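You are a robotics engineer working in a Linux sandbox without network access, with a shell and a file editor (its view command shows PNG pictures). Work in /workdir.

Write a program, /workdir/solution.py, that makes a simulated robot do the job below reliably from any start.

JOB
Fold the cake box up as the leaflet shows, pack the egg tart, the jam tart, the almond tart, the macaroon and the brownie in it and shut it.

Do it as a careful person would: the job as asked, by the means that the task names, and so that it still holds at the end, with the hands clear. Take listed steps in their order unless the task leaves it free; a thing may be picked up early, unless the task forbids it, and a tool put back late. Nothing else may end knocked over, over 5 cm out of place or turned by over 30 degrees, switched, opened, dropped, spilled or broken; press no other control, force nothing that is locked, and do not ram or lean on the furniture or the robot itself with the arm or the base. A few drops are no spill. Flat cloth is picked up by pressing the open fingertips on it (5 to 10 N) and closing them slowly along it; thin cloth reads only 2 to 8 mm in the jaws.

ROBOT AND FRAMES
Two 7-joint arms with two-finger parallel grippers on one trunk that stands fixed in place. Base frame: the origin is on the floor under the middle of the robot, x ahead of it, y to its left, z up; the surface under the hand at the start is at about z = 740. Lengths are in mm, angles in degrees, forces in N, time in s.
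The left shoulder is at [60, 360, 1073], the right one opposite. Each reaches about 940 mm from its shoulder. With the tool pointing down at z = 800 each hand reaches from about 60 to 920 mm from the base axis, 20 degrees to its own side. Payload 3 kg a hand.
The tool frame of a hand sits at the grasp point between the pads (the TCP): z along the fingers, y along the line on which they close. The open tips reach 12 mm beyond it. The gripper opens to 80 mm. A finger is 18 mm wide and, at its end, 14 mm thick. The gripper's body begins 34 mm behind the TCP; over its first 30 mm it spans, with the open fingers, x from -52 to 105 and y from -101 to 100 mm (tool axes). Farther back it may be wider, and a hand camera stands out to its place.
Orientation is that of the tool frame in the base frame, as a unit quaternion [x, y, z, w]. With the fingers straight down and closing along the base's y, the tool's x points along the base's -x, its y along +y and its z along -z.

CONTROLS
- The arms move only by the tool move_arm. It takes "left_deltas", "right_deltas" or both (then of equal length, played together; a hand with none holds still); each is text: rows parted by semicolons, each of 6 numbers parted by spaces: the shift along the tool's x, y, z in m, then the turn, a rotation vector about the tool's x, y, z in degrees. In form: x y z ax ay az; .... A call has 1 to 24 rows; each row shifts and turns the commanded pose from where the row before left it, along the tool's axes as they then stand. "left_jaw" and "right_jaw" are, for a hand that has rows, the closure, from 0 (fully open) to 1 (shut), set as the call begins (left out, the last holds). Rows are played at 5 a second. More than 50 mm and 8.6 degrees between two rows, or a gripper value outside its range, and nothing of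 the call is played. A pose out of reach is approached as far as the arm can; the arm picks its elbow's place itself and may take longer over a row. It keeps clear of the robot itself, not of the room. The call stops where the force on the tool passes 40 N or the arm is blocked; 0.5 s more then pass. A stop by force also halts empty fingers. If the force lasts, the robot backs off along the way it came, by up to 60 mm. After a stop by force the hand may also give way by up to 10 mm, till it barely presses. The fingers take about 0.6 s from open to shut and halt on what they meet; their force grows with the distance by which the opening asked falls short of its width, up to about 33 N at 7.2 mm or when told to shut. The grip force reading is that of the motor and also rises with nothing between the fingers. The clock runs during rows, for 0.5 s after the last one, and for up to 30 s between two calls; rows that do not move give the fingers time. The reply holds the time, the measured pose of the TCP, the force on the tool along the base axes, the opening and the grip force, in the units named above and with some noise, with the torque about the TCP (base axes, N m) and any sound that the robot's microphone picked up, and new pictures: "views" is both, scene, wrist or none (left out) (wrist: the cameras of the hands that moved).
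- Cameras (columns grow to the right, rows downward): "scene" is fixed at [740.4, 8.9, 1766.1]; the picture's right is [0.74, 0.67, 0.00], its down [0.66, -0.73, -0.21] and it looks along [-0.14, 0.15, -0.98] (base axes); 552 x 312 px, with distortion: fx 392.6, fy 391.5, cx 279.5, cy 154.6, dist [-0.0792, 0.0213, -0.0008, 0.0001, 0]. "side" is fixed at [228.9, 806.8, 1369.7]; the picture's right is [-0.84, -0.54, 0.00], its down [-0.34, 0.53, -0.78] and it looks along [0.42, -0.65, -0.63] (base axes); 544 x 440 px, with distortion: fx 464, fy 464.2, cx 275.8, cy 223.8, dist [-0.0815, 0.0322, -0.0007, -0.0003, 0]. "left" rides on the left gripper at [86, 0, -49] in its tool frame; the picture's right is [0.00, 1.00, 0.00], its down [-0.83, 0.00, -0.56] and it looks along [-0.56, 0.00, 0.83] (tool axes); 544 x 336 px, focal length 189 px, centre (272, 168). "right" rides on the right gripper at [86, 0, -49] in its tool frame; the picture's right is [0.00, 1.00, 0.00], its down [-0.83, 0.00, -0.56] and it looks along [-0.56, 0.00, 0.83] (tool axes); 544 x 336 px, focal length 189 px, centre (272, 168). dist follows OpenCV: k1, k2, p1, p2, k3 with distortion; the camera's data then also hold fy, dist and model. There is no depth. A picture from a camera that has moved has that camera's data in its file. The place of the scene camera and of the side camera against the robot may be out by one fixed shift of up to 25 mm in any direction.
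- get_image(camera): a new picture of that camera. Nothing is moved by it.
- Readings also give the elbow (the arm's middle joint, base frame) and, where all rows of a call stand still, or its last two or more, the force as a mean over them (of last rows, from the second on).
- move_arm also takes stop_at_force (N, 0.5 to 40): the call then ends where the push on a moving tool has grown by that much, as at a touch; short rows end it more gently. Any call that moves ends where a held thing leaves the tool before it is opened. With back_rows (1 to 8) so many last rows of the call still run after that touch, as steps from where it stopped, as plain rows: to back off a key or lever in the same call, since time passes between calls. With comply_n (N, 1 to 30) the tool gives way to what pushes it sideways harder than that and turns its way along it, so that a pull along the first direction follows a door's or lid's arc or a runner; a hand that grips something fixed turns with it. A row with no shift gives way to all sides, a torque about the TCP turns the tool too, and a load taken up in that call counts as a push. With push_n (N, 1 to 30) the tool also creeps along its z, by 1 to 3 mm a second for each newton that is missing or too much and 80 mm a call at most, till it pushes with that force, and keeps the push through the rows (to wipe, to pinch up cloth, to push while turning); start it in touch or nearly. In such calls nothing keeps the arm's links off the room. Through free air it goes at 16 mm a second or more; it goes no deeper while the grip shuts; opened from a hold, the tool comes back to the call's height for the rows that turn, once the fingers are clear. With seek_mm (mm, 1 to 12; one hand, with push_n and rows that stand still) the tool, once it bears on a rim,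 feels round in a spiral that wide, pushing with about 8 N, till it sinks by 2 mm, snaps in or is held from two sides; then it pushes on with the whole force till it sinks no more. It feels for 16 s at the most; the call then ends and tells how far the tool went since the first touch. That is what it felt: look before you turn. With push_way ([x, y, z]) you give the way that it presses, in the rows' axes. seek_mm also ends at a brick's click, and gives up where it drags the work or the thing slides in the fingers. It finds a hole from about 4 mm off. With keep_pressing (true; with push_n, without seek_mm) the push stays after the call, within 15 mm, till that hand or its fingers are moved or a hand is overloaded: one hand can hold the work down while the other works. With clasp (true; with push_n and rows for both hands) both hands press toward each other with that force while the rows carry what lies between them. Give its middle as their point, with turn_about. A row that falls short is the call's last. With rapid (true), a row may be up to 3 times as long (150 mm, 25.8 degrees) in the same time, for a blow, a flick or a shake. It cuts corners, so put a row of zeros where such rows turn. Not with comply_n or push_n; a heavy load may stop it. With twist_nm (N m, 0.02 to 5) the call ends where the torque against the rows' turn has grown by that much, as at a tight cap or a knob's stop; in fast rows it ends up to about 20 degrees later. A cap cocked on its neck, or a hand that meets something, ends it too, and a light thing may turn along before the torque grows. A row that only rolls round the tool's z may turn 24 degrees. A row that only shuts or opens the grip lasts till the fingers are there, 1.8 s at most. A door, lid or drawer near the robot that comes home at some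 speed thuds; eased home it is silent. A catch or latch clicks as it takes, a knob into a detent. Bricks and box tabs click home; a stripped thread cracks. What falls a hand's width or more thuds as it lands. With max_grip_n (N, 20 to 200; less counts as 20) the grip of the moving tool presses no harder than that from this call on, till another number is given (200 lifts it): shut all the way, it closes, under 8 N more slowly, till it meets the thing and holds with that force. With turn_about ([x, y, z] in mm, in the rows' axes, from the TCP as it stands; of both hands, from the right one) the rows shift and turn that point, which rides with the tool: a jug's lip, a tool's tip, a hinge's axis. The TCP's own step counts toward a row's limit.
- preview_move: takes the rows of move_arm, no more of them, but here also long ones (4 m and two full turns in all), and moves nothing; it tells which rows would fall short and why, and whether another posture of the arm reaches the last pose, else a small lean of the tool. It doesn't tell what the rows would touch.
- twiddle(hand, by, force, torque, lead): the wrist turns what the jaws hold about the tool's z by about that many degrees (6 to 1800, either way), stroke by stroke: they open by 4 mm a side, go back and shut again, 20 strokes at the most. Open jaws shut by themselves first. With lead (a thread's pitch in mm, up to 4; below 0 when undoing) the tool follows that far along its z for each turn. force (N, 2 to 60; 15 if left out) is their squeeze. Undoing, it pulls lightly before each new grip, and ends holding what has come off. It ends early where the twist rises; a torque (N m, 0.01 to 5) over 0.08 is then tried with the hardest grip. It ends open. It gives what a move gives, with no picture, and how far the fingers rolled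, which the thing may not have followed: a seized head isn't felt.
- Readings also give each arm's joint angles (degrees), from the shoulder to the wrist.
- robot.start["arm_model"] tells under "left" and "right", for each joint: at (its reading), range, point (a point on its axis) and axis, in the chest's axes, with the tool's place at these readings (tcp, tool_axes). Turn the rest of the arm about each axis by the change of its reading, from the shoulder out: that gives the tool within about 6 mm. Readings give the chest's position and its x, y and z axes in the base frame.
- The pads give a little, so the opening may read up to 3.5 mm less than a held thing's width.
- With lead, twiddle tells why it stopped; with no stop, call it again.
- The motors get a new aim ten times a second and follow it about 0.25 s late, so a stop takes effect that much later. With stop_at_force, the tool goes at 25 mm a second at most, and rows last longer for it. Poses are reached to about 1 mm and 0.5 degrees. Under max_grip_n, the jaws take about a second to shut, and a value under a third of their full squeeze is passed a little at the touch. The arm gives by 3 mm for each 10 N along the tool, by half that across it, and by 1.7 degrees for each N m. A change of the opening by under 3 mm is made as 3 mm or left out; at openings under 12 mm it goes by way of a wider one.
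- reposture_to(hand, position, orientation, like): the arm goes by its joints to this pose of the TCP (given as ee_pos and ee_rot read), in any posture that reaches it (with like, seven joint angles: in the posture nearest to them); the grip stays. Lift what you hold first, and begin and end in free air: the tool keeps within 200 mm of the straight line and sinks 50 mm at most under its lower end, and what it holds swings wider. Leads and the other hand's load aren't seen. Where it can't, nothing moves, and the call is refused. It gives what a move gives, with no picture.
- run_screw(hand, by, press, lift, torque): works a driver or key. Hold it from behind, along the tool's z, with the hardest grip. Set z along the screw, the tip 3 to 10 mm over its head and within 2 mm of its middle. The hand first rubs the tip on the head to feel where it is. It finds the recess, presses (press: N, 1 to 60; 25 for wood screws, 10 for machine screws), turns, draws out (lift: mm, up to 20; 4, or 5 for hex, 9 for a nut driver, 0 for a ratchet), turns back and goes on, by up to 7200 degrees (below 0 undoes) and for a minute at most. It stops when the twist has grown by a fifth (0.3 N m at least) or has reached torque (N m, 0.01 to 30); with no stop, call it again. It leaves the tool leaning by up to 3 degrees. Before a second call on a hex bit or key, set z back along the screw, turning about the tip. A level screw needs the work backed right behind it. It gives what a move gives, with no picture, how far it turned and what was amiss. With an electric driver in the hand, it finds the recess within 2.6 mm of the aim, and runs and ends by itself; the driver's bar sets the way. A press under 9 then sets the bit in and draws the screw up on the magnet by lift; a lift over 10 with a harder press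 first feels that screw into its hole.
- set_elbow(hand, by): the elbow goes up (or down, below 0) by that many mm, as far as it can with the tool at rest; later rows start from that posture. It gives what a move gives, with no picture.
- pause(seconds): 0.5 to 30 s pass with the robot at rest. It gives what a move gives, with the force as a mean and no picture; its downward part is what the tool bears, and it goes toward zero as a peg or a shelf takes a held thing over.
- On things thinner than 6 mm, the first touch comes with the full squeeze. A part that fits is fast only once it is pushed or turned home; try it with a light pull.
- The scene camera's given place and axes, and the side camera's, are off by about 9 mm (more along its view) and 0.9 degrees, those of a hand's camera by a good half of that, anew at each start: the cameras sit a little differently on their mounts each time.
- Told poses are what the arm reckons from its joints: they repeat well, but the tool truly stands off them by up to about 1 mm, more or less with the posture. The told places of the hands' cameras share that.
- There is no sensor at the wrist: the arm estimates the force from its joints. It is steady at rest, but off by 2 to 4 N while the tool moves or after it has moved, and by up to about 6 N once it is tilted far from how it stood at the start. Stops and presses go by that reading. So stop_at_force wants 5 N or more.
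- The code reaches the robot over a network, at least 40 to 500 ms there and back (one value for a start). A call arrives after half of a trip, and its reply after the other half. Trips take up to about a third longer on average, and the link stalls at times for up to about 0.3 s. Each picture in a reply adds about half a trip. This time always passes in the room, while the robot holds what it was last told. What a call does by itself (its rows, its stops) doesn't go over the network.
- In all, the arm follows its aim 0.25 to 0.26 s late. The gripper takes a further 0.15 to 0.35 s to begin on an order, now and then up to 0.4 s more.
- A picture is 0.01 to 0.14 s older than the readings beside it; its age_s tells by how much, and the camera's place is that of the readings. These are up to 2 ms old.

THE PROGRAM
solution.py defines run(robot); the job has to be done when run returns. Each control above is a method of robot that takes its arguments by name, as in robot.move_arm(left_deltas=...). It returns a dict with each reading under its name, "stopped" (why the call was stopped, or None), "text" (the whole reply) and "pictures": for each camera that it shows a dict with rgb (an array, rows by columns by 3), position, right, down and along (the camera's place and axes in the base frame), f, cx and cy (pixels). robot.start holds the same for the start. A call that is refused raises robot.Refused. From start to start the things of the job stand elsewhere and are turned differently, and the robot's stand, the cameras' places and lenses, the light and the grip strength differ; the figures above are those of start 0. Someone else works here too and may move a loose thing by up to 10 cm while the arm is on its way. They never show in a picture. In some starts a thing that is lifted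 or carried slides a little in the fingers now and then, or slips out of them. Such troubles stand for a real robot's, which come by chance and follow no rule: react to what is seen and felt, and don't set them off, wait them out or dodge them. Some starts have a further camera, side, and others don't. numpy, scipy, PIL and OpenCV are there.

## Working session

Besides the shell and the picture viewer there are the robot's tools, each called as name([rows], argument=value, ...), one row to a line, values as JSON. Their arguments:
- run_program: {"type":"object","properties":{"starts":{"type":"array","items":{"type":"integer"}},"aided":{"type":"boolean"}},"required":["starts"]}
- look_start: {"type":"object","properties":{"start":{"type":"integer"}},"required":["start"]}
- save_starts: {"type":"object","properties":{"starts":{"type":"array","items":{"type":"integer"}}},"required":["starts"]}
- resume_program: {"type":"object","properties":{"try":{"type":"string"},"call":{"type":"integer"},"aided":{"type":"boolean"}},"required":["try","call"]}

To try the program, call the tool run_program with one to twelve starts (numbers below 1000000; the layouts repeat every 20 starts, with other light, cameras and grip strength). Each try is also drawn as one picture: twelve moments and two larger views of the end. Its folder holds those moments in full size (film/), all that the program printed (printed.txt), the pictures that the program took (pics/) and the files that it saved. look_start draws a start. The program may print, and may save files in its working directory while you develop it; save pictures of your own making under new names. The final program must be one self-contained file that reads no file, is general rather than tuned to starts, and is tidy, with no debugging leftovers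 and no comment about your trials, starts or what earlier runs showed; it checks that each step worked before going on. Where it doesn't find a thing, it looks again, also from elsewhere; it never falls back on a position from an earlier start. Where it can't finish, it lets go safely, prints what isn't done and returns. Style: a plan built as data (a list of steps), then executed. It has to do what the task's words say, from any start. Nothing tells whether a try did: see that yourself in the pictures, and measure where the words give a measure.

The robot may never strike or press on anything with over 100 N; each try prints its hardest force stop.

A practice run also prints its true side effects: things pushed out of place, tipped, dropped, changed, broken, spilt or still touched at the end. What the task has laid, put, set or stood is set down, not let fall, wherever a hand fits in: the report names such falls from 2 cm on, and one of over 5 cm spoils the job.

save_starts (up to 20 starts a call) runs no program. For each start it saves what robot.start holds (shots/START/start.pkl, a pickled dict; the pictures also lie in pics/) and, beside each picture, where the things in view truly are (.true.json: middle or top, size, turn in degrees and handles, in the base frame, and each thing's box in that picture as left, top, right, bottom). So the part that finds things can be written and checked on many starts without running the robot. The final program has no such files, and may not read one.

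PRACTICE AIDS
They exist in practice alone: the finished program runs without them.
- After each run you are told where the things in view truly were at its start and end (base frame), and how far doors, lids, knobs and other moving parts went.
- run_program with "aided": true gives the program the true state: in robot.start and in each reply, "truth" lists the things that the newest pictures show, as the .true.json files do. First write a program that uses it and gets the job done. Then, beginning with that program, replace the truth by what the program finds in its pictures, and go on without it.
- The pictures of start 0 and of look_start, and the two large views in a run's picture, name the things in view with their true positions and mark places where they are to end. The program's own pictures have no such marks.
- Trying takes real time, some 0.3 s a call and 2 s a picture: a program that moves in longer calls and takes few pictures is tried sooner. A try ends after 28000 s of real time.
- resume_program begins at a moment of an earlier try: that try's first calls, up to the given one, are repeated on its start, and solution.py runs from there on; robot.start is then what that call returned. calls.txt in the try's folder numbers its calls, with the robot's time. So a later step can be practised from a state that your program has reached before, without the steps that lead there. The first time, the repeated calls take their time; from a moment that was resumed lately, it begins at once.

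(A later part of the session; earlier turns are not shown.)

run_program(starts=[120,121,122,123,124,125,126,127,128,129,130,138], aided=false)

```text
start 120: the program ran to its end; ended at 1141 s after 575 calls; force stops 0; side effects: none; picture: runs/081_start120/film.png
truly, at the start (base frame, mm): cake box middle [657.0, 213.0, 741.0], turned 13.0 degrees; egg tart middle [520.0, -35.0, 761.0], turned -92.0 degrees; cake box inside top [657.0, 215.0, 743.0], turned 13.0 degrees; jam tart middle [517.0, -119.0, 761.0], turned -88.0 degrees; almond tart middle [605.0, -38.0, 761.0], turned -84.0 degrees; macaroon middle [602.0, -121.0, 762.0], turned -80.0 degrees; brownie middle [688.0, -82.0, 761.0], turned -76.0 degrees; blue saucer middle [720.0, -300.0, 758.0], turned -90.0 degrees; red napkin middle [568.0, -477.0, 768.0], its own corners [[547.0, -447.0, 741.0], [566.0, -601.0, 741.0], [664.0, -413.0, 767.0], [582.0, -328.0, 749.0]], 21% lying open; cake box left back ear middle [523.0, 300.0, 741.0], turned to 0.0 degrees (shut 90.0, open 0.0); cake box left side middle [550.0, 187.0, 741.0], turned to 0.0 degrees (shut 90.0, open 0.0); cake box back wall middle [631.0, 326.0, 741.0], turned to -0.0 degrees (shut 90.0, open 0.0); brown pastry board middle [603.0, -80.0, 745.0], turned -92.0 degrees; white serving board middle [815.0, -300.0, 745.0], turned -90.0 degrees; glass holder middle [840.0, -297.0, 775.0], turned -90.0 degrees; cake box left lid wing middle [506.0, 413.0, 741.0], turned to 0.0 degrees (shut 90.0, open 0.0)
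truly, at the end (base frame, mm): cake box middle [559.0, 131.0, 741.0], turned 0.0 degrees; egg tart middle [516.0, 140.0, 754.0], turned -72.0 degrees; cake box inside top [559.0, 133.0, 743.0], turned 0.0 degrees; jam tart middle [600.0, 138.0, 754.0], turned -73.0 degrees; almond tart middle [559.0, 183.0, 754.0], turned -83.0 degrees; macaroon middle [526.0, 85.0, 755.0], turned -78.0 degrees; brownie middle [592.0, 84.0, 754.0], turned -90.0 degrees; cake box back wall middle [559.0, 223.0, 766.0], turned to 87.6 degrees (shut 90.0, open 0.0); brown pastry board middle [603.0, -80.0, 745.0], turned -92.0 degrees; cake box right back ear middle [619.0, 219.0, 766.0], turned to 89.8 degrees (shut 90.0, open 0.0); cake box left back ear middle [500.0, 219.0, 765.0], turned to 89.4 degrees (shut 90.0, open 0.0); blue saucer middle [720.0, -300.0, 758.0], turned -90.0 degrees; cake box lid middle [559.0, 138.0, 786.0], turned to 94.6 degrees (shut 90.0, open 0.0); cake box wall top middle [559.0, 42.0, 790.0], turned to 81.8 degrees (shut 90.0, open 0.0); cake box front wall middle [559.0, 39.0, 766.0], turned to 89.5 degrees (shut 90.0, open 0.0); cake box inner wall middle [559.0, 46.0, 767.0], turned to 97.3 degrees (shut 90.0, open 0.0)
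truly, parts that move: cake box left back ear turns from 90 (shut) to 0 (open) degrees: 0 at the start, -10.2 to 170.2 on the way, 89.4 at the end; cake box left side turns from 90 (shut) to 0 (open) degrees: 0 at the start, 0 to 142.8 on the way, 89.9 at the end; cake box back wall turns from 90 (shut) to 0 (open) degrees: -0 at the start, -1.7 to 90.5 on the way, 87.6 at the end; cake box left lid wing turns from 90 (shut) to 0 (open) degrees: 0 at the start, 0 to 160.9 on the way, 91.9 at the end; cake box inner wall turns from 90 (shut) to 0 (open) degrees: 0 at the start, 0 to 107.5 on the way, 97.3 at the end; cake box wall top turns from 90 (shut) to 0 (open) degrees: -0 at the start, -0 to 97.9 on the way, 81.8 at the end; cake box front wall turns from 90 (shut) to 0 (open) degrees: -0 at the start, -0 to 90.6 on the way, 89.5 at the end; cake box left front ear turns from 90 (shut) to 0 (open) degrees: -0 at the start, -10.1 to 156.3 on the way, 89.6 at the end
done, calls 575

start 121: the program ran to its end; ended at 990 s after 569 calls; force stops 0; side effects: none; picture: runs/081_start121/film.png
truly, at the start (base frame, mm): cake box middle [657.0, 222.0, 741.0], turned -12.0 degrees; egg tart middle [571.0, -26.0, 761.0], turned -96.0 degrees; cake box inside top [657.0, 223.0, 743.0], turned -12.0 degrees; jam tart middle [562.0, -109.0, 761.0], turned -92.0 degrees; almond tart middle [655.0, -35.0, 761.0], turned -88.0 degrees; macaroon middle [647.0, -118.0, 762.0], turned -84.0 degrees; brownie middle [736.0, -85.0, 761.0], turned -80.0 degrees; cake box right side middle [765.0, 199.0, 741.0], turned to 0.0 degrees (shut 90.0, open 0.0); cake box front wall middle [634.0, 108.0, 741.0], turned to -0.0 degrees (shut 90.0, open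 0.0); cake box left side middle [548.0, 244.0, 741.0], turned to 0.0 degrees (shut 90.0, open 0.0); cake box back wall middle [680.0, 335.0, 741.0], turned to -0.0 degrees (shut 90.0, open 0.0); red napkin middle [618.0, -477.0, 768.0], its own corners [[597.0, -447.0, 741.0], [616.0, -601.0, 741.0], [714.0, -413.0, 767.0], [632.0, -328.0, 749.0]], 21% lying open; cake box wall top middle [628.0, 81.0, 741.0], turned to -0.0 degrees (shut 90.0, open 0.0); cake box right front ear middle [742.0, 84.0, 741.0], turned to -0.0 degrees (shut 90.0, open 0.0); brown pastry board middle [651.0, -76.0, 745.0], turned -96.0 degrees; cake box right back ear middle [788.0, 312.0, 741.0], turned to 0.0 degrees (shut 90.0, open 0.0)
truly, at the end (base frame, mm): cake box middle [582.0, 142.0, 741.0], turned 1.0 degrees; egg tart middle [539.0, 150.0, 754.0], turned -75.0 degrees; cake box inside top [582.0, 143.0, 743.0], turned 1.0 degrees; jam tart middle [623.0, 150.0, 754.0], turned -88.0 degrees; almond tart middle [582.0, 196.0, 754.0], turned -87.0 degrees; macaroon middle [550.0, 95.0, 755.0], turned -83.0 degrees; brownie middle [617.0, 96.0, 754.0], turned -89.0 degrees; cake box back wall middle [580.0, 234.0, 766.0], turned to 88.1 degrees (shut 90.0, open 0.0); brown pastry board middle [651.0, -76.0, 745.0], turned -96.0 degrees; cake box right back ear middle [640.0, 231.0, 766.0], turned to 90.8 degrees (shut 90.0, open 0.0); cake box left back ear middle [521.0, 229.0, 766.0], turned to 89.5 degrees (shut 90.0, open 0.0); cake box lid middle [582.0, 148.0, 786.0], turned to 94.0 degrees (shut 90.0, open 0.0); blue saucer middle [770.0, -300.0, 758.0], turned -90.0 degrees; cake box wall top middle [584.0, 53.0, 790.0], turned to 81.9 degrees (shut 90.0, open 0.0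); cake box front wall middle [584.0, 50.0, 766.0], turned to 89.5 degrees (shut 90.0, open 0.0); cake box inner wall middle [584.0, 57.0, 767.0], turned to 97.2 degrees (shut 90.0, open 0.0)
truly, parts that move: cake box right side turns from 90 (shut) to 0 (open) degrees: 0 at the start, 0 to 143.6 on the way, 89.6 at the end; cake box front wall turns from 90 (shut) to 0 (open) degrees: -0 at the start, -0 to 90.9 on the way, 89.5 at the end; cake box left side turns from 90 (shut) to 0 (open) degrees: 0 at the start, 0 to 142.7 on the way, 89.8 at the end; cake box back wall turns from 90 (shut) to 0 (open) degrees: -0 at the start, -1.8 to 90.5 on the way, 88.1 at the end; cake box wall top turns from 90 (shut) to 0 (open) degrees: -0 at the start, -0 to 98 on the way, 81.9 at the end; cake box right front ear turns from 90 (shut) to 0 (open) degrees: -0 at the start, -12.4 to 156.9 on the way, 89.6 at the end; cake box right back ear turns from 90 (shut) to 0 (open) degrees: 0 at the start, -12.5 to 172 on the way, 90.8 at the end; cake box inner wall turns from 90 (shut) to 0 (open) degrees: 0 at the start, 0 to 108.5 on the way, 97.2 at the end
done, calls 569

start 122: the program ran to its end; ended at 1172 s after 593 calls; force stops 0; side effects: none; picture: runs/081_start122/film.png
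truly, at the start (base frame, mm): cake box middle [520.0, 210.0, 741.0], turned -7.0 degrees; egg tart middle [499.0, -38.0, 761.0], turned -91.0 degrees; cake box inside top [520.0, 211.0, 743.0], turned -7.0 degrees; jam tart middle [497.0, -122.0, 761.0], turned -87.0 degrees; almond tart middle [584.0, -39.0, 761.0], turned -83.0 degrees; macaroon middle [582.0, -123.0, 762.0], turned -79.0 degrees; brownie middle [668.0, -82.0, 761.0], turned -75.0 degrees; blue saucer middle [670.0, -300.0, 758.0], turned -90.0 degrees; brown pastry board middle [583.0, -81.0, 745.0], turned -91.0 degrees; glass holder middle [790.0, -297.0, 775.0], turned -90.0 degrees; white serving board middle [765.0, -300.0, 745.0], turned -90.0 degrees; cake box left side middle [410.0, 224.0, 741.0], turned to 0.0 degrees (shut 90.0, open 0.0); cake box back wall middle [535.0, 325.0, 741.0], turned to -0.0 degrees (shut 90.0, open 0.0); cake box right side middle [630.0, 196.0, 741.0], turned to 0.0 degrees (shut 90.0, open 0.0); cake box left back ear middle [425.0, 338.0, 741.0], turned to 0.0 degrees (shut 90.0, open 0.0); cake box front wall middle [505.0, 95.0, 741.0], turned to -0.0 degrees (shut 90.0, open 0.0)
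truly, at the end (base frame, mm): cake box middle [508.0, 130.0, 741.0], turned -1.0 degrees; egg tart middle [469.0, 139.0, 754.0], turned -83.0 degrees; cake box inside top [508.0, 132.0, 743.0], turned -1.0 degrees; jam tart middle [551.0, 138.0, 754.0], turned -83.0 degrees; almond tart middle [509.0, 183.0, 754.0], turned -84.0 degrees; macaroon middle [475.0, 85.0, 755.0], turned -79.0 degrees; brownie middle [541.0, 83.0, 754.0], turned -90.0 degrees; cake box back wall middle [509.0, 223.0, 766.0], turned to 88.1 degrees (shut 90.0, open 0.0); cake box right back ear middle [569.0, 218.0, 766.0], turned to 90.2 degrees (shut 90.0, open 0.0); cake box left back ear middle [449.0, 219.0, 766.0], turned to 90.2 degrees (shut 90.0, open 0.0); brown pastry board middle [583.0, -81.0, 745.0], turned -91.0 degrees; blue saucer middle [670.0, -300.0, 758.0], turned -90.0 degrees; cake box lid middle [508.0, 137.0, 787.0], turned to 93.8 degrees (shut 90.0, open 0.0); cake box wall top middle [507.0, 42.0, 790.0], turned to 82.2 degrees (shut 90.0, open 0.0); cake box front wall middle [507.0, 38.0, 766.0], turned to 89.5 degrees (shut 90.0, open 0.0); cake box inner wall middle [507.0, 46.0, 767.0], turned to 96.9 degrees (shut 90.0, open 0.0)
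truly, parts that move: cake box left side turns from 90 (shut) to 0 (open) degrees: 0 at the start, 0 to 142.3 on the way, 89.7 at the end; cake box back wall turns from 90 (shut) to 0 (open) degrees: -0 at the start, -1.8 to 90.6 on the way, 88.1 at the end; cake box right side turns from 90 (shut) to 0 (open) degrees: 0 at the start, 0 to 143.1 on the way, 89.5 at the end; cake box left back ear turns from 90 (shut) to 0 (open) degrees: 0 at the start, -9.2 to 171 on the way, 90.2 at the end; cake box front wall turns from 90 (shut) to 0 (open) degrees: -0 at the start, -0 to 90.9 on the way, 89.5 at the end; cake box inner wall turns from 90 (shut) to 0 (open) degrees: 0 at the start, 0 to 109.2 on the way, 96.9 at the end; cake box wall top turns from 90 (shut) to 0 (open) degrees: -0 at the start, -0 to 97.8 on the way, 82.2 at the end; cake box right front ear turns from 90 (shut) to 0 (open) degrees: -0 at the start, -11.1 to 156.7 on the way, 89.6 at the end
Could not pack the egg tart: the egg tart is not in the fingers
done, calls 593

start 123: the program ran to its end; ended at 1048 s after 595 calls; force stops 0; side effects: none; picture: runs/081_start123/film.png
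truly, at the start (base frame, mm): cake box middle [626.0, 154.0, 741.0], turned 6.0 degrees; egg tart middle [515.0, -88.0, 761.0], turned -90.0 degrees; cake box inside top [626.0, 156.0, 743.0], turned 6.0 degrees; jam tart middle [515.0, -172.0, 761.0], turned -86.0 degrees; almond tart middle [600.0, -88.0, 761.0], turned -82.0 degrees; macaroon middle [600.0, -172.0, 762.0], turned -78.0 degrees; brownie middle [685.0, -130.0, 761.0], turned -74.0 degrees; cake box back wall middle [614.0, 269.0, 741.0], turned to -0.0 degrees (shut 90.0, open 0.0); brown pastry board middle [600.0, -130.0, 745.0], turned -90.0 degrees; cake box left side middle [516.0, 142.0, 741.0], turned to 0.0 degrees (shut 90.0, open 0.0); cake box left back ear middle [504.0, 257.0, 741.0], turned to 0.0 degrees (shut 90.0, open 0.0); cake box right side middle [736.0, 165.0, 741.0], turned to 0.0 degrees (shut 90.0, open 0.0); cake box right back ear middle [724.0, 280.0, 741.0], turned to 0.0 degrees (shut 90.0, open 0.0); cake box front wall middle [638.0, 39.0, 741.0], turned to -0.0 degrees (shut 90.0, open 0.0); blue saucer middle [720.0, -350.0, 758.0], turned -90.0 degrees; cake box lid middle [602.0, 379.0, 741.0], turned to 0.0 degrees (shut 90.0, open 0.0)
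truly, at the end (base frame, mm): cake box middle [564.0, 108.0, 741.0], turned -1.0 degrees; egg tart middle [524.0, 117.0, 754.0], turned -80.0 degrees; cake box inside top [564.0, 110.0, 743.0], turned -1.0 degrees; jam tart middle [606.0, 115.0, 754.0], turned -83.0 degrees; almond tart middle [566.0, 161.0, 754.0], turned -82.0 degrees; macaroon middle [532.0, 62.0, 755.0], turned -78.0 degrees; brownie middle [597.0, 61.0, 754.0], turned -91.0 degrees; brown pastry board middle [600.0, -130.0, 745.0], turned -90.0 degrees; cake box back wall middle [565.0, 201.0, 766.0], turned to 87.5 degrees (shut 90.0, open 0.0); cake box right back ear middle [625.0, 196.0, 766.0], turned to 89.7 degrees (shut 90.0, open 0.0); cake box left back ear middle [505.0, 197.0, 766.0], turned to 89.4 degrees (shut 90.0, open 0.0); cake box lid middle [564.0, 115.0, 787.0], turned to 94.0 degrees (shut 90.0, open 0.0); blue saucer middle [720.0, -350.0, 758.0], turned -90.0 degrees; cake box wall top middle [563.0, 20.0, 790.0], turned to 82.3 degrees (shut 90.0, open 0.0); cake box front wall middle [563.0, 16.0, 766.0], turned to 89.5 degrees (shut 90.0, open 0.0); cake box right lid wing middle [647.0, 112.0, 768.0], turned to 88.9 degrees (shut 90.0, open 0.0)
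truly, parts that move: cake box back wall turns from 90 (shut) to 0 (open) degrees: -0 at the start, -1.8 to 90.6 on the way, 87.5 at the end; cake box left side turns from 90 (shut) to 0 (open) degrees: 0 at the start, 0 to 144.4 on the way, 89.9 at the end; cake box left back ear turns from 90 (shut) to 0 (open) degrees: 0 at the start, -13.4 to 171.4 on the way, 89.4 at the end; cake box right side turns from 90 (shut) to 0 (open) degrees: 0 at the start, 0 to 142.7 on the way, 89.5 at the end; cake box right back ear turns from 90 (shut) to 0 (open) degrees: 0 at the start, -10.6 to 171.4 on the way, 89.7 at the end; cake box front wall turns from 90 (shut) to 0 (open) degrees: -0 at the start, -0 to 90.8 on the way, 89.5 at the end; cake box lid turns from 90 (shut) to 0 (open) degrees: 0 at the start, -4.8 to 94 on the way, 94 at the end; cake box inner wall turns from 90 (shut) to 0 (open) degrees: 0 at the start, 0 to 108.6 on the way, 96.8 at the end
done, calls 595

start 124: the program ran to its end; ended at 1240 s after 580 calls; force stops 0; side effects: none; picture: runs/081_start124/film.png
truly, at the start (base frame, mm): cake box middle [695.0, 115.0, 741.0], turned 24.0 degrees; egg tart middle [579.0, -125.0, 761.0], turned -97.0 degrees; cake box inside top [694.0, 117.0, 743.0], turned 24.0 degrees; jam tart middle [569.0, -209.0, 761.0], turned -93.0 degrees; almond tart middle [663.0, -135.0, 761.0], turned -89.0 degrees; macaroon middle [653.0, -219.0, 762.0], turned -85.0 degrees; brownie middle [743.0, -187.0, 761.0], turned -81.0 degrees; cake box left back ear middle [548.0, 177.0, 741.0], turned to 0.0 degrees (shut 90.0, open 0.0); cake box left lid wing middle [511.0, 285.0, 741.0], turned to 0.0 degrees (shut 90.0, open 0.0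); cake box back wall middle [649.0, 221.0, 741.0], turned to -0.0 degrees (shut 90.0, open 0.0); cake box lid middle [604.0, 323.0, 741.0], turned to 0.0 degrees (shut 90.0, open 0.0); cake box left side middle [593.0, 71.0, 741.0], turned to 0.0 degrees (shut 90.0, open 0.0); cake box lid flap middle [562.0, 420.0, 741.0], turned to 0.0 degrees (shut 90.0, open 0.0); brown pastry board middle [658.0, -177.0, 745.0], turned -97.0 degrees; cake box right lid wing middle [696.0, 366.0, 741.0], turned to 0.0 degrees (shut 90.0, open 0.0); cake box right back ear middle [750.0, 265.0, 741.0], turned to 0.0 degrees (shut 90.0, open 0.0)
truly, at the end (base frame, mm): cake box middle [595.0, 111.0, 741.0], turned 2.0 degrees; egg tart middle [555.0, 115.0, 754.0], turned -75.0 degrees; cake box inside top [595.0, 112.0, 743.0], turned 2.0 degrees; jam tart middle [638.0, 118.0, 754.0], turned -88.0 degrees; almond tart middle [594.0, 161.0, 754.0], turned -87.0 degrees; macaroon middle [563.0, 61.0, 755.0], turned -83.0 degrees; brownie middle [630.0, 62.0, 754.0], turned -88.0 degrees; brown pastry board middle [658.0, -177.0, 745.0], turned -97.0 degrees; cake box back wall middle [593.0, 203.0, 766.0], turned to 88.7 degrees (shut 90.0, open 0.0); cake box right back ear middle [653.0, 199.0, 766.0], turned to 93.3 degrees (shut 90.0, open 0.0); cake box left back ear middle [533.0, 197.0, 766.0], turned to 90.9 degrees (shut 90.0, open 0.0); cake box lid middle [595.0, 117.0, 787.0], turned to 92.8 degrees (shut 90.0, open 0.0); cake box wall top middle [598.0, 22.0, 790.0], turned to 82.0 degrees (shut 90.0, open 0.0); cake box front wall middle [598.0, 19.0, 766.0], turned to 89.5 degrees (shut 90.0, open 0.0); cake box right lid wing middle [677.0, 116.0, 768.0],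 turned to 90.6 degrees (shut 90.0, open 0.0); cake box inner wall middle [598.0, 26.0, 767.0], turned to 97.1 degrees (shut 90.0, open 0.0)
truly, parts that move: cake box left back ear turns from 90 (shut) to 0 (open) degrees: 0 at the start, -10.9 to 170.8 on the way, 90.9 at the end; cake box left lid wing turns from 90 (shut) to 0 (open) degrees: 0 at the start, 0 to 163.1 on the way, 94.3 at the end; cake box back wall turns from 90 (shut) to 0 (open) degrees: -0 at the start, -0.3 to 90.6 on the way, 88.7 at the end; cake box lid turns from 90 (shut) to 0 (open) degrees: 0 at the start, -4.8 to 92.8 on the way, 92.8 at the end; cake box left side turns from 90 (shut) to 0 (open) degrees: 0 at the start, 0 to 143 on the way, 89.8 at the end; cake box lid flap turns from 90 (shut) to 0 (open) degrees: 0 at the start, 0 to 119.4 on the way, 87.2 at the end; cake box right lid wing turns from 90 (shut) to 0 (open) degrees: 0 at the start, 0 to 157.3 on the way, 90.6 at the end; cake box right back ear turns from 90 (shut) to 0 (open) degrees: 0 at the start, -10.8 to 172 on the way, 93.3 at the end
done, calls 580

start 125: the program ran to its end; ended at 1013 s after 611 calls; force stops 0; side effects: none; picture: runs/081_start125/film.png
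truly, at the start (base frame, mm): cake box middle [649.0, 260.0, 741.0], turned -9.0 degrees; egg tart middle [565.0, 12.0, 761.0], turned -90.0 degrees; cake box inside top [650.0, 262.0, 743.0], turned -9.0 degrees; jam tart middle [565.0, -72.0, 761.0], turned -86.0 degrees; almond tart middle [650.0, 12.0, 761.0], turned -82.0 degrees; macaroon middle [650.0, -72.0, 762.0], turned -78.0 degrees; brownie middle [735.0, -30.0, 761.0], turned -74.0 degrees; cake box left side middle [540.0, 277.0, 741.0], turned to 0.0 degrees (shut 90.0, open 0.0); cake box left back ear middle [557.0, 391.0, 741.0], turned to 0.0 degrees (shut 90.0, open 0.0); cake box left front ear middle [522.0, 161.0, 741.0], turned to -0.0 degrees (shut 90.0, open 0.0); brown pastry board middle [650.0, -30.0, 745.0], turned -90.0 degrees; cake box back wall middle [667.0, 374.0, 741.0], turned to -0.0 degrees (shut 90.0, open 0.0); cake box front wall middle [632.0, 146.0, 741.0], turned to -0.0 degrees (shut 90.0, open 0.0); cake box wall top middle [628.0, 118.0, 741.0], turned to -0.0 degrees (shut 90.0, open 0.0); cake box left lid wing middle [584.0, 502.0, 741.0], turned to 0.0 degrees (shut 90.0, open 0.0); cake box inner wall middle [624.0, 92.0, 741.0], turned to 0.0 degrees (shut 90.0, open 0.0)
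truly, at the end (base frame, mm): cake box middle [567.0, 175.0, 741.0], turned 1.0 degrees; egg tart middle [523.0, 183.0, 754.0], turned -142.0 degrees; cake box inside top [567.0, 177.0, 743.0], turned 1.0 degrees; jam tart middle [608.0, 185.0, 754.0], turned -81.0 degrees; almond tart middle [566.0, 227.0, 754.0], turned -79.0 degrees; macaroon middle [533.0, 126.0, 755.0], turned -62.0 degrees; brownie middle [601.0, 129.0, 754.0], turned -88.0 degrees; cake box back wall middle [565.0, 267.0, 766.0], turned to 87.9 degrees (shut 90.0, open 0.0); cake box right back ear middle [625.0, 264.0, 766.0], turned to 90.2 degrees (shut 90.0, open 0.0); cake box left back ear middle [505.0, 262.0, 765.0], turned to 89.5 degrees (shut 90.0, open 0.0); brown pastry board middle [650.0, -30.0, 745.0], turned -90.0 degrees; cake box lid middle [567.0, 182.0, 787.0], turned to 93.4 degrees (shut 90.0, open 0.0); cake box wall top middle [569.0, 86.0, 790.0], turned to 82.2 degrees (shut 90.0, open 0.0); blue saucer middle [770.0, -250.0, 758.0], turned -90.0 degrees; cake box front wall middle [569.0, 83.0, 766.0], turned to 89.5 degrees (shut 90.0, open 0.0); cake box inner wall middle [568.0, 90.0, 767.0], turned to 96.9 degrees (shut 90.0, open 0.0)
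truly, parts that move: cake box left side turns from 90 (shut) to 0 (open) degrees: 0 at the start, 0 to 145.3 on the way, 89.9 at the end; cake box left back ear turns from 90 (shut) to 0 (open) degrees: 0 at the start, -15.9 to 170.8 on the way, 89.5 at the end; cake box left front ear turns from 90 (shut) to 0 (open) degrees: -0 at the start, -15.8 to 159.7 on the way, 89.6 at the end; cake box back wall turns from 90 (shut) to 0 (open) degrees: -0 at the start, -1.8 to 90.5 on the way, 87.9 at the end; cake box front wall turns from 90 (shut) to 0 (open) degrees: -0 at the start, -0 to 90.8 on the way, 89.5 at the end; cake box wall top turns from 90 (shut) to 0 (open) degrees: -0 at the start, -0 to 97.7 on the way, 82.2 at the end; cake box left lid wing turns from 90 (shut) to 0 (open) degrees: 0 at the start, 0 to 160.3 on the way, 90.1 at the end; cake box inner wall turns from 90 (shut) to 0 (open) degrees: 0 at the start, 0 to 107.5 on the way, 96.9 at the end
Could not pack the macaroon: the macaroon is not in the fingers
done, calls 611

start 126: the program ran to its end; ended at 979 s after 591 calls; force stops 0; side effects: none; picture: runs/081_start126/film.png
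truly, at the start (base frame, mm): cake box middle [656.0, 215.0, 741.0], turned 21.0 degrees; egg tart middle [488.0, -44.0, 761.0], turned -98.0 degrees; cake box inside top [656.0, 216.0, 743.0], turned 21.0 degrees; jam tart middle [477.0, -127.0, 761.0], turned -94.0 degrees; almond tart middle [572.0, -55.0, 761.0], turned -90.0 degrees; macaroon middle [561.0, -139.0, 762.0], turned -86.0 degrees; brownie middle [651.0, -109.0, 761.0], turned -82.0 degrees; brown pastry board middle [567.0, -97.0, 745.0], turned -98.0 degrees; blue saucer middle [720.0, -300.0, 758.0], turned -90.0 degrees; cake box left back ear middle [511.0, 282.0, 741.0], turned to 0.0 degrees (shut 90.0, open 0.0); cake box left side middle [553.0, 175.0, 741.0], turned to 0.0 degrees (shut 90.0, open 0.0); cake box back wall middle [614.0, 323.0, 741.0], turned to -0.0 degrees (shut 90.0, open 0.0); cake box left lid wing middle [479.0, 392.0, 741.0], turned to 0.0 degrees (shut 90.0, open 0.0); white serving board middle [815.0, -300.0, 745.0], turned -90.0 degrees; glass holder middle [840.0, -297.0, 775.0], turned -90.0 degrees; red napkin middle [568.0, -477.0, 768.0], its own corners [[547.0, -447.0, 741.0], [566.0, -601.0, 741.0], [664.0, -413.0, 767.0], [582.0, -328.0, 749.0]], 21% lying open
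truly, at the end (base frame, mm): cake box middle [566.0, 122.0, 741.0], turned -1.0 degrees; egg tart middle [527.0, 133.0, 754.0], turned -79.0 degrees; cake box inside top [566.0, 124.0, 743.0], turned -1.0 degrees; jam tart middle [609.0, 130.0, 754.0], turned -92.0 degrees; almond tart middle [569.0, 178.0, 754.0], turned -91.0 degrees; macaroon middle [533.0, 78.0, 755.0], turned -87.0 degrees; brownie middle [600.0, 76.0, 754.0], turned -91.0 degrees; brown pastry board middle [567.0, -97.0, 745.0], turned -98.0 degrees; cake box back wall middle [568.0, 215.0, 766.0], turned to 88.5 degrees (shut 90.0, open 0.0); cake box right back ear middle [628.0, 209.0, 766.0], turned to 90.8 degrees (shut 90.0, open 0.0); cake box left back ear middle [509.0, 212.0, 765.0], turned to 89.5 degrees (shut 90.0, open 0.0); blue saucer middle [720.0, -300.0, 758.0], turned -90.0 degrees; cake box lid middle [566.0, 129.0, 787.0], turned to 93.3 degrees (shut 90.0, open 0.0); cake box wall top middle [564.0, 34.0, 790.0], turned to 81.9 degrees (shut 90.0, open 0.0); cake box front wall middle [564.0, 31.0, 766.0], turned to 89.5 degrees (shut 90.0, open 0.0); cake box inner wall middle [565.0, 38.0, 767.0], turned to 97.2 degrees (shut 90.0, open 0.0)
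truly, parts that move: cake box left back ear turns from 90 (shut) to 0 (open) degrees: 0 at the start, -13.5 to 171.5 on the way, 89.5 at the end; cake box left side turns from 90 (shut) to 0 (open) degrees: 0 at the start, 0 to 144.5 on the way, 90 at the end; cake box back wall turns from 90 (shut) to 0 (open) degrees: -0 at the start, -1.8 to 90.6 on the way, 88.5 at the end; cake box left lid wing turns from 90 (shut) to 0 (open) degrees: 0 at the start, 0 to 162.5 on the way, 91.4 at the end; cake box inner wall turns from 90 (shut) to 0 (open) degrees: 0 at the start, 0 to 108 on the way, 97.2 at the end; cake box wall top turns from 90 (shut) to 0 (open) degrees: -0 at the start, -0 to 97.9 on the way, 81.9 at the end; cake box front wall turns from 90 (shut) to 0 (open) degrees: -0 at the start, -0 to 90.9 on the way, 89.5 at the end; cake box right front ear turns from 90 (shut) to 0 (open) degrees: -0 at the start, -10.7 to 156.4 on the way, 89.6 at the end
done, calls 591

start 127: the program ran to its end; ended at 1083 s after 551 calls; force stops 0; side effects: none; picture: runs/081_start127/film.png
truly, at the start (base frame, mm): cake box middle [730.0, 172.0, 741.0], turned -18.0 degrees; egg tart middle [613.0, -78.0, 761.0], turned -94.0 degrees; cake box inside top [731.0, 173.0, 743.0], turned -18.0 degrees; jam tart middle [607.0, -161.0, 761.0], turned -90.0 degrees; almond tart middle [698.0, -84.0, 761.0], turned -86.0 degrees; macaroon middle [692.0, -167.0, 762.0], turned -82.0 degrees; brownie middle [780.0, -132.0, 761.0], turned -78.0 degrees; cake box left side middle [625.0, 205.0, 741.0], turned to 0.0 degrees (shut 90.0, open 0.0); cake box left front ear middle [589.0, 93.0, 741.0], turned to -0.0 degrees (shut 90.0, open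 0.0); cake box left back ear middle [660.0, 315.0, 741.0], turned to 0.0 degrees (shut 90.0, open 0.0); cake box front wall middle [695.0, 61.0, 741.0], turned to -0.0 degrees (shut 90.0, open 0.0); cake box wall top middle [687.0, 35.0, 741.0], turned to -0.0 degrees (shut 90.0, open 0.0); cake box inner wall middle [679.0, 10.0, 741.0], turned to 0.0 degrees (shut 90.0, open 0.0); cake box back wall middle [765.0, 282.0, 741.0], turned to -0.0 degrees (shut 90.0, open 0.0); cake box left lid wing middle [704.0, 421.0, 741.0], turned to 0.0 degrees (shut 90.0, open 0.0); cake box right side middle [836.0, 138.0, 741.0], turned to 0.0 degrees (shut 90.0, open 0.0)
truly, at the end (base frame, mm): cake box middle [598.0, 108.0, 741.0], turned 1.0 degrees; egg tart middle [554.0, 116.0, 754.0], turned -73.0 degrees; cake box inside top [598.0, 110.0, 743.0], turned 1.0 degrees; jam tart middle [638.0, 116.0, 754.0], turned -85.0 degrees; almond tart middle [596.0, 162.0, 754.0], turned -84.0 degrees; macaroon middle [565.0, 61.0, 755.0], turned -81.0 degrees; brownie middle [632.0, 63.0, 754.0], turned -89.0 degrees; cake box back wall middle [596.0, 200.0, 766.0], turned to 88.0 degrees (shut 90.0, open 0.0); brown pastry board middle [695.0, -125.0, 745.0], turned -94.0 degrees; cake box left back ear middle [536.0, 195.0, 766.0], turned to 89.5 degrees (shut 90.0, open 0.0); cake box right back ear middle [656.0, 197.0, 766.0], turned to 90.4 degrees (shut 90.0, open 0.0); cake box lid middle [598.0, 114.0, 788.0], turned to 93.1 degrees (shut 90.0, open 0.0); cake box wall top middle [599.0, 19.0, 790.0], turned to 82.0 degrees (shut 90.0, open 0.0); cake box front wall middle [599.0, 16.0, 766.0], turned to 89.5 degrees (shut 90.0, open 0.0); cake box inner wall middle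 [599.0, 23.0, 767.0], turned to 97.0 degrees (shut 90.0, open 0.0); cake box left lid wing middle [516.0, 110.0, 769.0], turned to 92.2 degrees (shut 90.0, open 0.0)
truly, parts that move: cake box left side turns from 90 (shut) to 0 (open) degrees: 0 at the start, 0 to 130.3 on the way, 89.8 at the end; cake box left front ear turns from 90 (shut) to 0 (open) degrees: -0 at the start, -0 to 158.7 on the way, 89.6 at the end; cake box left back ear turns from 90 (shut) to 0 (open) degrees: 0 at the start, 0 to 172 on the way, 89.5 at the end; cake box front wall turns from 90 (shut) to 0 (open) degrees: -0 at the start, -0 to 90.9 on the way, 89.5 at the end; cake box wall top turns from 90 (shut) to 0 (open) degrees: -0 at the start, -0 to 97.7 on the way, 82 at the end; cake box inner wall turns from 90 (shut) to 0 (open) degrees: 0 at the start, 0 to 107.8 on the way, 97 at the end; cake box back wall turns from 90 (shut) to 0 (open) degrees: -0 at the start, -1.8 to 90.6 on the way, 88 at the end; cake box left lid wing turns from 90 (shut) to 0 (open) degrees: 0 at the start, 0 to 161.5 on the way, 92.2 at the end
done, calls 551

start 128: the program ran to its end; ended at 1127 s after 571 calls; force stops 0; side effects: none; picture: runs/081_start128/film.png
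truly, at the start (base frame, mm): cake box middle [580.0, 60.0, 741.0], turned -18.0 degrees; egg tart middle [500.0, -185.0, 761.0], turned -91.0 degrees; cake box inside top [580.0, 62.0, 743.0], turned -18.0 degrees; jam tart middle [499.0, -269.0, 761.0], turned -87.0 degrees; almond tart middle [585.0, -187.0, 761.0], turned -83.0 degrees; macaroon middle [584.0, -271.0, 762.0], turned -79.0 degrees; brownie middle [669.0, -230.0, 761.0], turned -75.0 degrees; brown pastry board middle [584.0, -229.0, 745.0], turned -91.0 degrees; cake box left front ear middle [438.0, -18.0, 741.0], turned to -0.0 degrees (shut 90.0, open 0.0); cake box left side middle [474.0, 94.0, 741.0], turned to 0.0 degrees (shut 90.0, open 0.0); cake box inner wall middle [527.0, -102.0, 741.0], turned to 0.0 degrees (shut 90.0, open 0.0); cake box wall top middle [535.0, -76.0, 741.0], turned to -0.0 degrees (shut 90.0, open 0.0); cake box front wall middle [544.0, -50.0, 741.0], turned to -0.0 degrees (shut 90.0, open 0.0); cake box left back ear middle [510.0, 204.0, 741.0], turned to 0.0 degrees (shut 90.0, open 0.0); blue saucer middle [720.0, -450.0, 758.0], turned -90.0 degrees; red napkin middle [568.0, -627.0, 768.0], its own corners [[547.0, -597.0, 741.0], [566.0, -751.0, 741.0], [664.0, -563.0, 767.0], [582.0, -478.0, 749.0]], 21% lying open
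truly, at the end (base frame, mm): cake box middle [563.0, 107.0, 741.0], turned -1.0 degrees; egg tart middle [524.0, 117.0, 754.0], turned -72.0 degrees; cake box inside top [563.0, 109.0, 743.0], turned -1.0 degrees; jam tart middle [606.0, 114.0, 754.0], turned -84.0 degrees; almond tart middle [566.0, 159.0, 754.0], turned -83.0 degrees; macaroon middle [530.0, 62.0, 755.0], turned -79.0 degrees; brownie middle [597.0, 59.0, 754.0], turned -91.0 degrees; brown pastry board middle [584.0, -229.0, 745.0], turned -91.0 degrees; cake box back wall middle [564.0, 200.0, 766.0], turned to 87.6 degrees (shut 90.0, open 0.0); cake box right back ear middle [624.0, 195.0, 766.0], turned to 89.5 degrees (shut 90.0, open 0.0); cake box left back ear middle [505.0, 196.0, 765.0], turned to 89.5 degrees (shut 90.0, open 0.0); cake box lid middle [563.0, 114.0, 787.0], turned to 94.4 degrees (shut 90.0, open 0.0); cake box wall top middle [562.0, 18.0, 790.0], turned to 81.7 degrees (shut 90.0, open 0.0); cake box front wall middle [562.0, 15.0, 766.0], turned to 89.5 degrees (shut 90.0, open 0.0); cake box inner wall middle [562.0, 22.0, 767.0], turned to 97.3 degrees (shut 90.0, open 0.0); cake box right lid wing middle [645.0, 111.0, 768.0], turned to 90.1 degrees (shut 90.0, open 0.0)
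truly, parts that move: cake box left front ear turns from 90 (shut) to 0 (open) degrees: -0 at the start, -9.4 to 157.1 on the way, 89.6 at the end; cake box left side turns from 90 (shut) to 0 (open) degrees: 0 at the start, 0 to 142.4 on the way, 90.1 at the end; cake box inner wall turns from 90 (shut) to 0 (open) degrees: 0 at the start, 0 to 108.4 on the way, 97.3 at the end; cake box wall top turns from 90 (shut) to 0 (open) degrees: -0 at the start, -0 to 98.1 on the way, 81.7 at the end; cake box front wall turns from 90 (shut) to 0 (open) degrees: -0 at the start, -0 to 90.8 on the way, 89.5 at the end; cake box left back ear turns from 90 (shut) to 0 (open) degrees: 0 at the start, -9.5 to 172 on the way, 89.5 at the end; cake box right front ear turns from 90 (shut) to 0 (open) degrees: -0 at the start, -10.6 to 159.7 on the way, 89.6 at the end; cake box right side turns from 90 (shut) to 0 (open) degrees: 0 at the start, 0 to 142.7 on the way, 89.5 at the end
done, calls 571

start 129: the program ran to its end; ended at 1013 s after 587 calls; force stops 0; side effects: none; picture: runs/081_start129/film.png
truly, at the start (base frame, mm): cake box middle [663.0, 216.0, 741.0], turned -3.0 degrees; egg tart middle [609.0, -39.0, 761.0], turned -86.0 degrees; cake box inside top [663.0, 218.0, 743.0], turned -3.0 degrees; jam tart middle [615.0, -122.0, 761.0], turned -82.0 degrees; almond tart middle [694.0, -33.0, 761.0], turned -78.0 degrees; macaroon middle [700.0, -116.0, 762.0], turned -74.0 degrees; brownie middle [782.0, -68.0, 761.0], turned -70.0 degrees; cake box left side middle [553.0, 222.0, 741.0], turned to 0.0 degrees (shut 90.0, open 0.0); cake box left back ear middle [558.0, 337.0, 741.0], turned to 0.0 degrees (shut 90.0, open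 0.0); brown pastry board middle [697.0, -74.0, 745.0], turned -86.0 degrees; cake box left front ear middle [547.0, 104.0, 741.0], turned to -0.0 degrees (shut 90.0, open 0.0); blue saucer middle [820.0, -300.0, 758.0], turned -90.0 degrees; red napkin middle [668.0, -477.0, 768.0], its own corners [[647.0, -447.0, 741.0], [666.0, -601.0, 741.0], [764.0, -413.0, 767.0], [682.0, -328.0, 749.0]], 21% lying open; cake box back wall middle [669.0, 332.0, 741.0], turned to -0.0 degrees (shut 90.0, open 0.0); cake box left lid wing middle [574.0, 450.0, 741.0], turned to 0.0 degrees (shut 90.0, open 0.0); cake box front wall middle [658.0, 101.0, 741.0], turned to -0.0 degrees (shut 90.0, open 0.0)
truly, at the end (base frame, mm): cake box middle [590.0, 137.0, 741.0], turned 1.0 degrees; egg tart middle [548.0, 144.0, 754.0], turned -75.0 degrees; cake box inside top [590.0, 138.0, 743.0], turned 1.0 degrees; jam tart middle [630.0, 144.0, 754.0], turned -77.0 degrees; almond tart middle [589.0, 190.0, 754.0], turned -77.0 degrees; macaroon middle [557.0, 89.0, 755.0], turned -73.0 degrees; brownie middle [624.0, 91.0, 754.0], turned -89.0 degrees; cake box back wall middle [588.0, 229.0, 766.0], turned to 88.6 degrees (shut 90.0, open 0.0); cake box right back ear middle [648.0, 225.0, 766.0], turned to 90.4 degrees (shut 90.0, open 0.0); cake box left back ear middle [529.0, 224.0, 766.0], turned to 89.9 degrees (shut 90.0, open 0.0); brown pastry board middle [697.0, -74.0, 745.0], turned -86.0 degrees; cake box lid middle [590.0, 143.0, 787.0], turned to 93.0 degrees (shut 90.0, open 0.0); cake box wall top middle [591.0, 48.0, 790.0], turned to 81.8 degrees (shut 90.0, open 0.0); cake box front wall middle [591.0, 45.0, 766.0], turned to 89.5 degrees (shut 90.0, open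 0.0); cake box right lid wing middle [671.0, 141.0, 768.0], turned to 90.6 degrees (shut 90.0, open 0.0); cake box left lid wing middle [508.0, 139.0, 768.0], turned to 91.7 degrees (shut 90.0, open 0.0)
truly, parts that move: cake box left side turns from 90 (shut) to 0 (open) degrees: 0 at the start, 0 to 144.8 on the way, 89.7 at the end; cake box left back ear turns from 90 (shut) to 0 (open) degrees: 0 at the start, -14.3 to 172 on the way, 89.9 at the end; cake box left front ear turns from 90 (shut) to 0 (open) degrees: -0 at the start, -14.2 to 159.2 on the way, 89.6 at the end; cake box back wall turns from 90 (shut) to 0 (open) degrees: -0 at the start, -0.1 to 90.6 on the way, 88.6 at the end; cake box left lid wing turns from 90 (shut) to 0 (open) degrees: 0 at the start, 0 to 162.1 on the way, 91.7 at the end; cake box front wall turns from 90 (shut) to 0 (open) degrees: -0 at the start, -0 to 90.8 on the way, 89.5 at the end; cake box inner wall turns from 90 (shut) to 0 (open) degrees: 0 at the start, 0 to 104.7 on the way, 97.2 at the end; cake box wall top turns from 90 (shut) to 0 (open) degrees: -0 at the start, -0 to 97.9 on the way, 81.8 at the end
done, calls 587

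start 130: the program ran to its end; ended at 1050 s after 605 calls; force stops 0; side effects: none; picture: runs/081_start130/film.png
truly, at the start (base frame, mm): cake box middle [660.0, 58.0, 741.0], turned 0.0 degrees; egg tart middle [615.0, -188.0, 761.0], turned -90.0 degrees; cake box inside top [660.0, 60.0, 743.0], turned 0.0 degrees; jam tart middle [615.0, -272.0, 761.0], turned -86.0 degrees; almond tart middle [700.0, -188.0, 761.0], turned -82.0 degrees; macaroon middle [700.0, -272.0, 762.0], turned -78.0 degrees; brownie middle [785.0, -230.0, 761.0], turned -74.0 degrees; cake box left back ear middle [551.0, 175.0, 741.0], turned to 0.0 degrees (shut 90.0, open 0.0); cake box left side middle [550.0, 59.0, 741.0], turned to 0.0 degrees (shut 90.0, open 0.0); cake box back wall middle [661.0, 174.0, 741.0], turned to -0.0 degrees (shut 90.0, open 0.0); cake box left lid wing middle [561.0, 289.0, 741.0], turned to 0.0 degrees (shut 90.0, open 0.0); cake box lid middle [662.0, 285.0, 741.0], turned to 0.0 degrees (shut 90.0, open 0.0); brown pastry board middle [700.0, -230.0, 745.0], turned -90.0 degrees; cake box left front ear middle [549.0, -58.0, 741.0], turned to -0.0 degrees (shut 90.0, open 0.0); cake box right back ear middle [772.0, 173.0, 741.0], turned to 0.0 degrees (shut 90.0, open 0.0); cake box front wall middle [659.0, -57.0, 741.0], turned to -0.0 degrees (shut 90.0, open 0.0)
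truly, at the end (base frame, mm): cake box middle [598.0, 106.0, 741.0], turned -1.0 degrees; egg tart middle [557.0, 116.0, 754.0], turned -82.0 degrees; cake box inside top [598.0, 107.0, 743.0], turned -1.0 degrees; jam tart middle [640.0, 114.0, 754.0], turned -84.0 degrees; almond tart middle [600.0, 160.0, 754.0], turned -83.0 degrees; macaroon middle [564.0, 61.0, 755.0], turned -79.0 degrees; brownie middle [631.0, 59.0, 754.0], turned -91.0 degrees; brown pastry board middle [700.0, -230.0, 745.0], turned -90.0 degrees; cake box back wall middle [600.0, 198.0, 766.0], turned to 88.4 degrees (shut 90.0, open 0.0); cake box right back ear middle [659.0, 192.0, 766.0], turned to 90.8 degrees (shut 90.0, open 0.0); cake box left back ear middle [540.0, 195.0, 766.0], turned to 89.5 degrees (shut 90.0, open 0.0); cake box lid middle [598.0, 112.0, 786.0], turned to 93.8 degrees (shut 90.0, open 0.0); cake box wall top middle [596.0, 17.0, 790.0], turned to 82.2 degrees (shut 90.0, open 0.0); cake box front wall middle [595.0, 14.0, 766.0], turned to 89.5 degrees (shut 90.0, open 0.0); cake box inner wall middle [596.0, 21.0, 767.0], turned to 96.9 degrees (shut 90.0, open 0.0); cake box right lid wing middle [680.0, 108.0, 767.0], turned to 88.9 degrees (shut 90.0, open 0.0)
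truly, parts that move: cake box left back ear turns from 90 (shut) to 0 (open) degrees: 0 at the start, -13.8 to 166.7 on the way, 89.5 at the end; cake box left side turns from 90 (shut) to 0 (open) degrees: 0 at the start, 0 to 144.4 on the way, 89.9 at the end; cake box back wall turns from 90 (shut) to 0 (open) degrees: -0 at the start, -1.8 to 90.6 on the way, 88.4 at the end; cake box left lid wing turns from 90 (shut) to 0 (open) degrees: 0 at the start, 0 to 162 on the way, 91.2 at the end; cake box lid turns from 90 (shut) to 0 (open) degrees: 0 at the start, -5 to 93.8 on the way, 93.8 at the end; cake box left front ear turns from 90 (shut) to 0 (open) degrees: -0 at the start, -13.7 to 160.8 on the way, 89.6 at the end; cake box right back ear turns from 90 (shut) to 0 (open) degrees: 0 at the start, -9.6 to 170.9 on the way, 90.8 at the end; cake box front wall turns from 90 (shut) to 0 (open) degrees: -0 at the start, -0 to 90.8 on the way, 89.5 at the end
Could not pack the almond tart: the almond tart is not in the fingers
done, calls 605

start 138: the program ran to its end; ended at 1028 s after 587 calls; force stops 0; side effects: none; picture: runs/081_start138/film.png
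truly, at the start (base frame, mm): cake box middle [716.0, 162.0, 741.0], turned 7.0 degrees; egg tart middle [751.0, -206.0, 761.0], turned 94.0 degrees; cake box inside top [715.0, 163.0, 743.0], turned 7.0 degrees; jam tart middle [745.0, -123.0, 761.0], turned 98.0 degrees; almond tart middle [666.0, -213.0, 761.0], turned 102.0 degrees; macaroon middle [660.0, -129.0, 762.0], turned 106.0 degrees; brownie middle [578.0, -178.0, 761.0], turned 110.0 degrees; brown pastry board middle [663.0, -171.0, 745.0], turned 94.0 degrees; cake box left side middle [606.0, 149.0, 741.0], turned to 0.0 degrees (shut 90.0, open 0.0); cake box left back ear middle [593.0, 263.0, 741.0], turned to 0.0 degrees (shut 90.0, open 0.0); cake box left front ear middle [619.0, 32.0, 741.0], turned to -0.0 degrees (shut 90.0, open 0.0); cake box back wall middle [702.0, 277.0, 741.0], turned to -0.0 degrees (shut 90.0, open 0.0); cake box front wall middle [729.0, 47.0, 741.0], turned to -0.0 degrees (shut 90.0, open 0.0); cake box left lid wing middle [589.0, 378.0, 741.0], turned to 0.0 degrees (shut 90.0, open 0.0); cake box wall top middle [732.0, 19.0, 741.0], turned to -0.0 degrees (shut 90.0, open 0.0); red napkin middle [668.0, -527.0, 768.0], its own corners [[647.0, -497.0, 741.0], [666.0, -651.0, 741.0], [764.0, -463.0, 767.0], [682.0, -378.0, 749.0]], 21% lying open
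truly, at the end (base frame, mm): cake box middle [592.0, 109.0, 741.0], turned 1.0 degrees; egg tart middle [547.0, 118.0, 754.0], turned 106.0 degrees; cake box inside top [592.0, 111.0, 743.0], turned 1.0 degrees; jam tart middle [633.0, 119.0, 754.0], turned 103.0 degrees; almond tart middle [589.0, 164.0, 754.0], turned 104.0 degrees; macaroon middle [559.0, 63.0, 755.0], turned 108.0 degrees; brownie middle [624.0, 65.0, 754.0], turned 92.0 degrees; brown pastry board middle [663.0, -171.0, 745.0], turned 94.0 degrees; cake box back wall middle [589.0, 202.0, 766.0], turned to 88.0 degrees (shut 90.0, open 0.0); cake box right back ear middle [649.0, 199.0, 766.0], turned to 90.4 degrees (shut 90.0, open 0.0); cake box left back ear middle [530.0, 196.0, 766.0], turned to 89.5 degrees (shut 90.0, open 0.0); cake box lid middle [591.0, 116.0, 788.0], turned to 93.0 degrees (shut 90.0, open 0.0); cake box wall top middle [594.0, 21.0, 790.0], turned to 82.1 degrees (shut 90.0, open 0.0); cake box front wall middle [594.0, 18.0, 766.0], turned to 89.5 degrees (shut 90.0, open 0.0); cake box inner wall middle [594.0, 25.0, 767.0], turned to 97.0 degrees (shut 90.0, open 0.0); cake box left front ear middle [537.0, 20.0, 766.0], turned to 89.6 degrees (shut 90.0, open 0.0)
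truly, parts that move: cake box left side turns from 90 (shut) to 0 (open) degrees: 0 at the start, 0 to 144.6 on the way, 89.8 at the end; cake box left back ear turns from 90 (shut) to 0 (open) degrees: 0 at the start, -14 to 170.7 on the way, 89.5 at the end; cake box left front ear turns from 90 (shut) to 0 (open) degrees: -0 at the start, -13.8 to 159.2 on the way, 89.6 at the end; cake box back wall turns from 90 (shut) to 0 (open) degrees: -0 at the start, -0.2 to 90.5 on the way, 88 at the end; cake box front wall turns from 90 (shut) to 0 (open) degrees: -0 at the start, -0 to 90.8 on the way, 89.5 at the end; cake box left lid wing turns from 90 (shut) to 0 (open) degrees: 0 at the start, 0 to 160 on the way, 90.1 at the end; cake box wall top turns from 90 (shut) to 0 (open) degrees: -0 at the start, -0 to 98 on the way, 82.1 at the end; cake box inner wall turns from 90 (shut) to 0 (open) degrees: 0 at the start, 0 to 107.8 on the way, 97 at the end
done, calls 587
```

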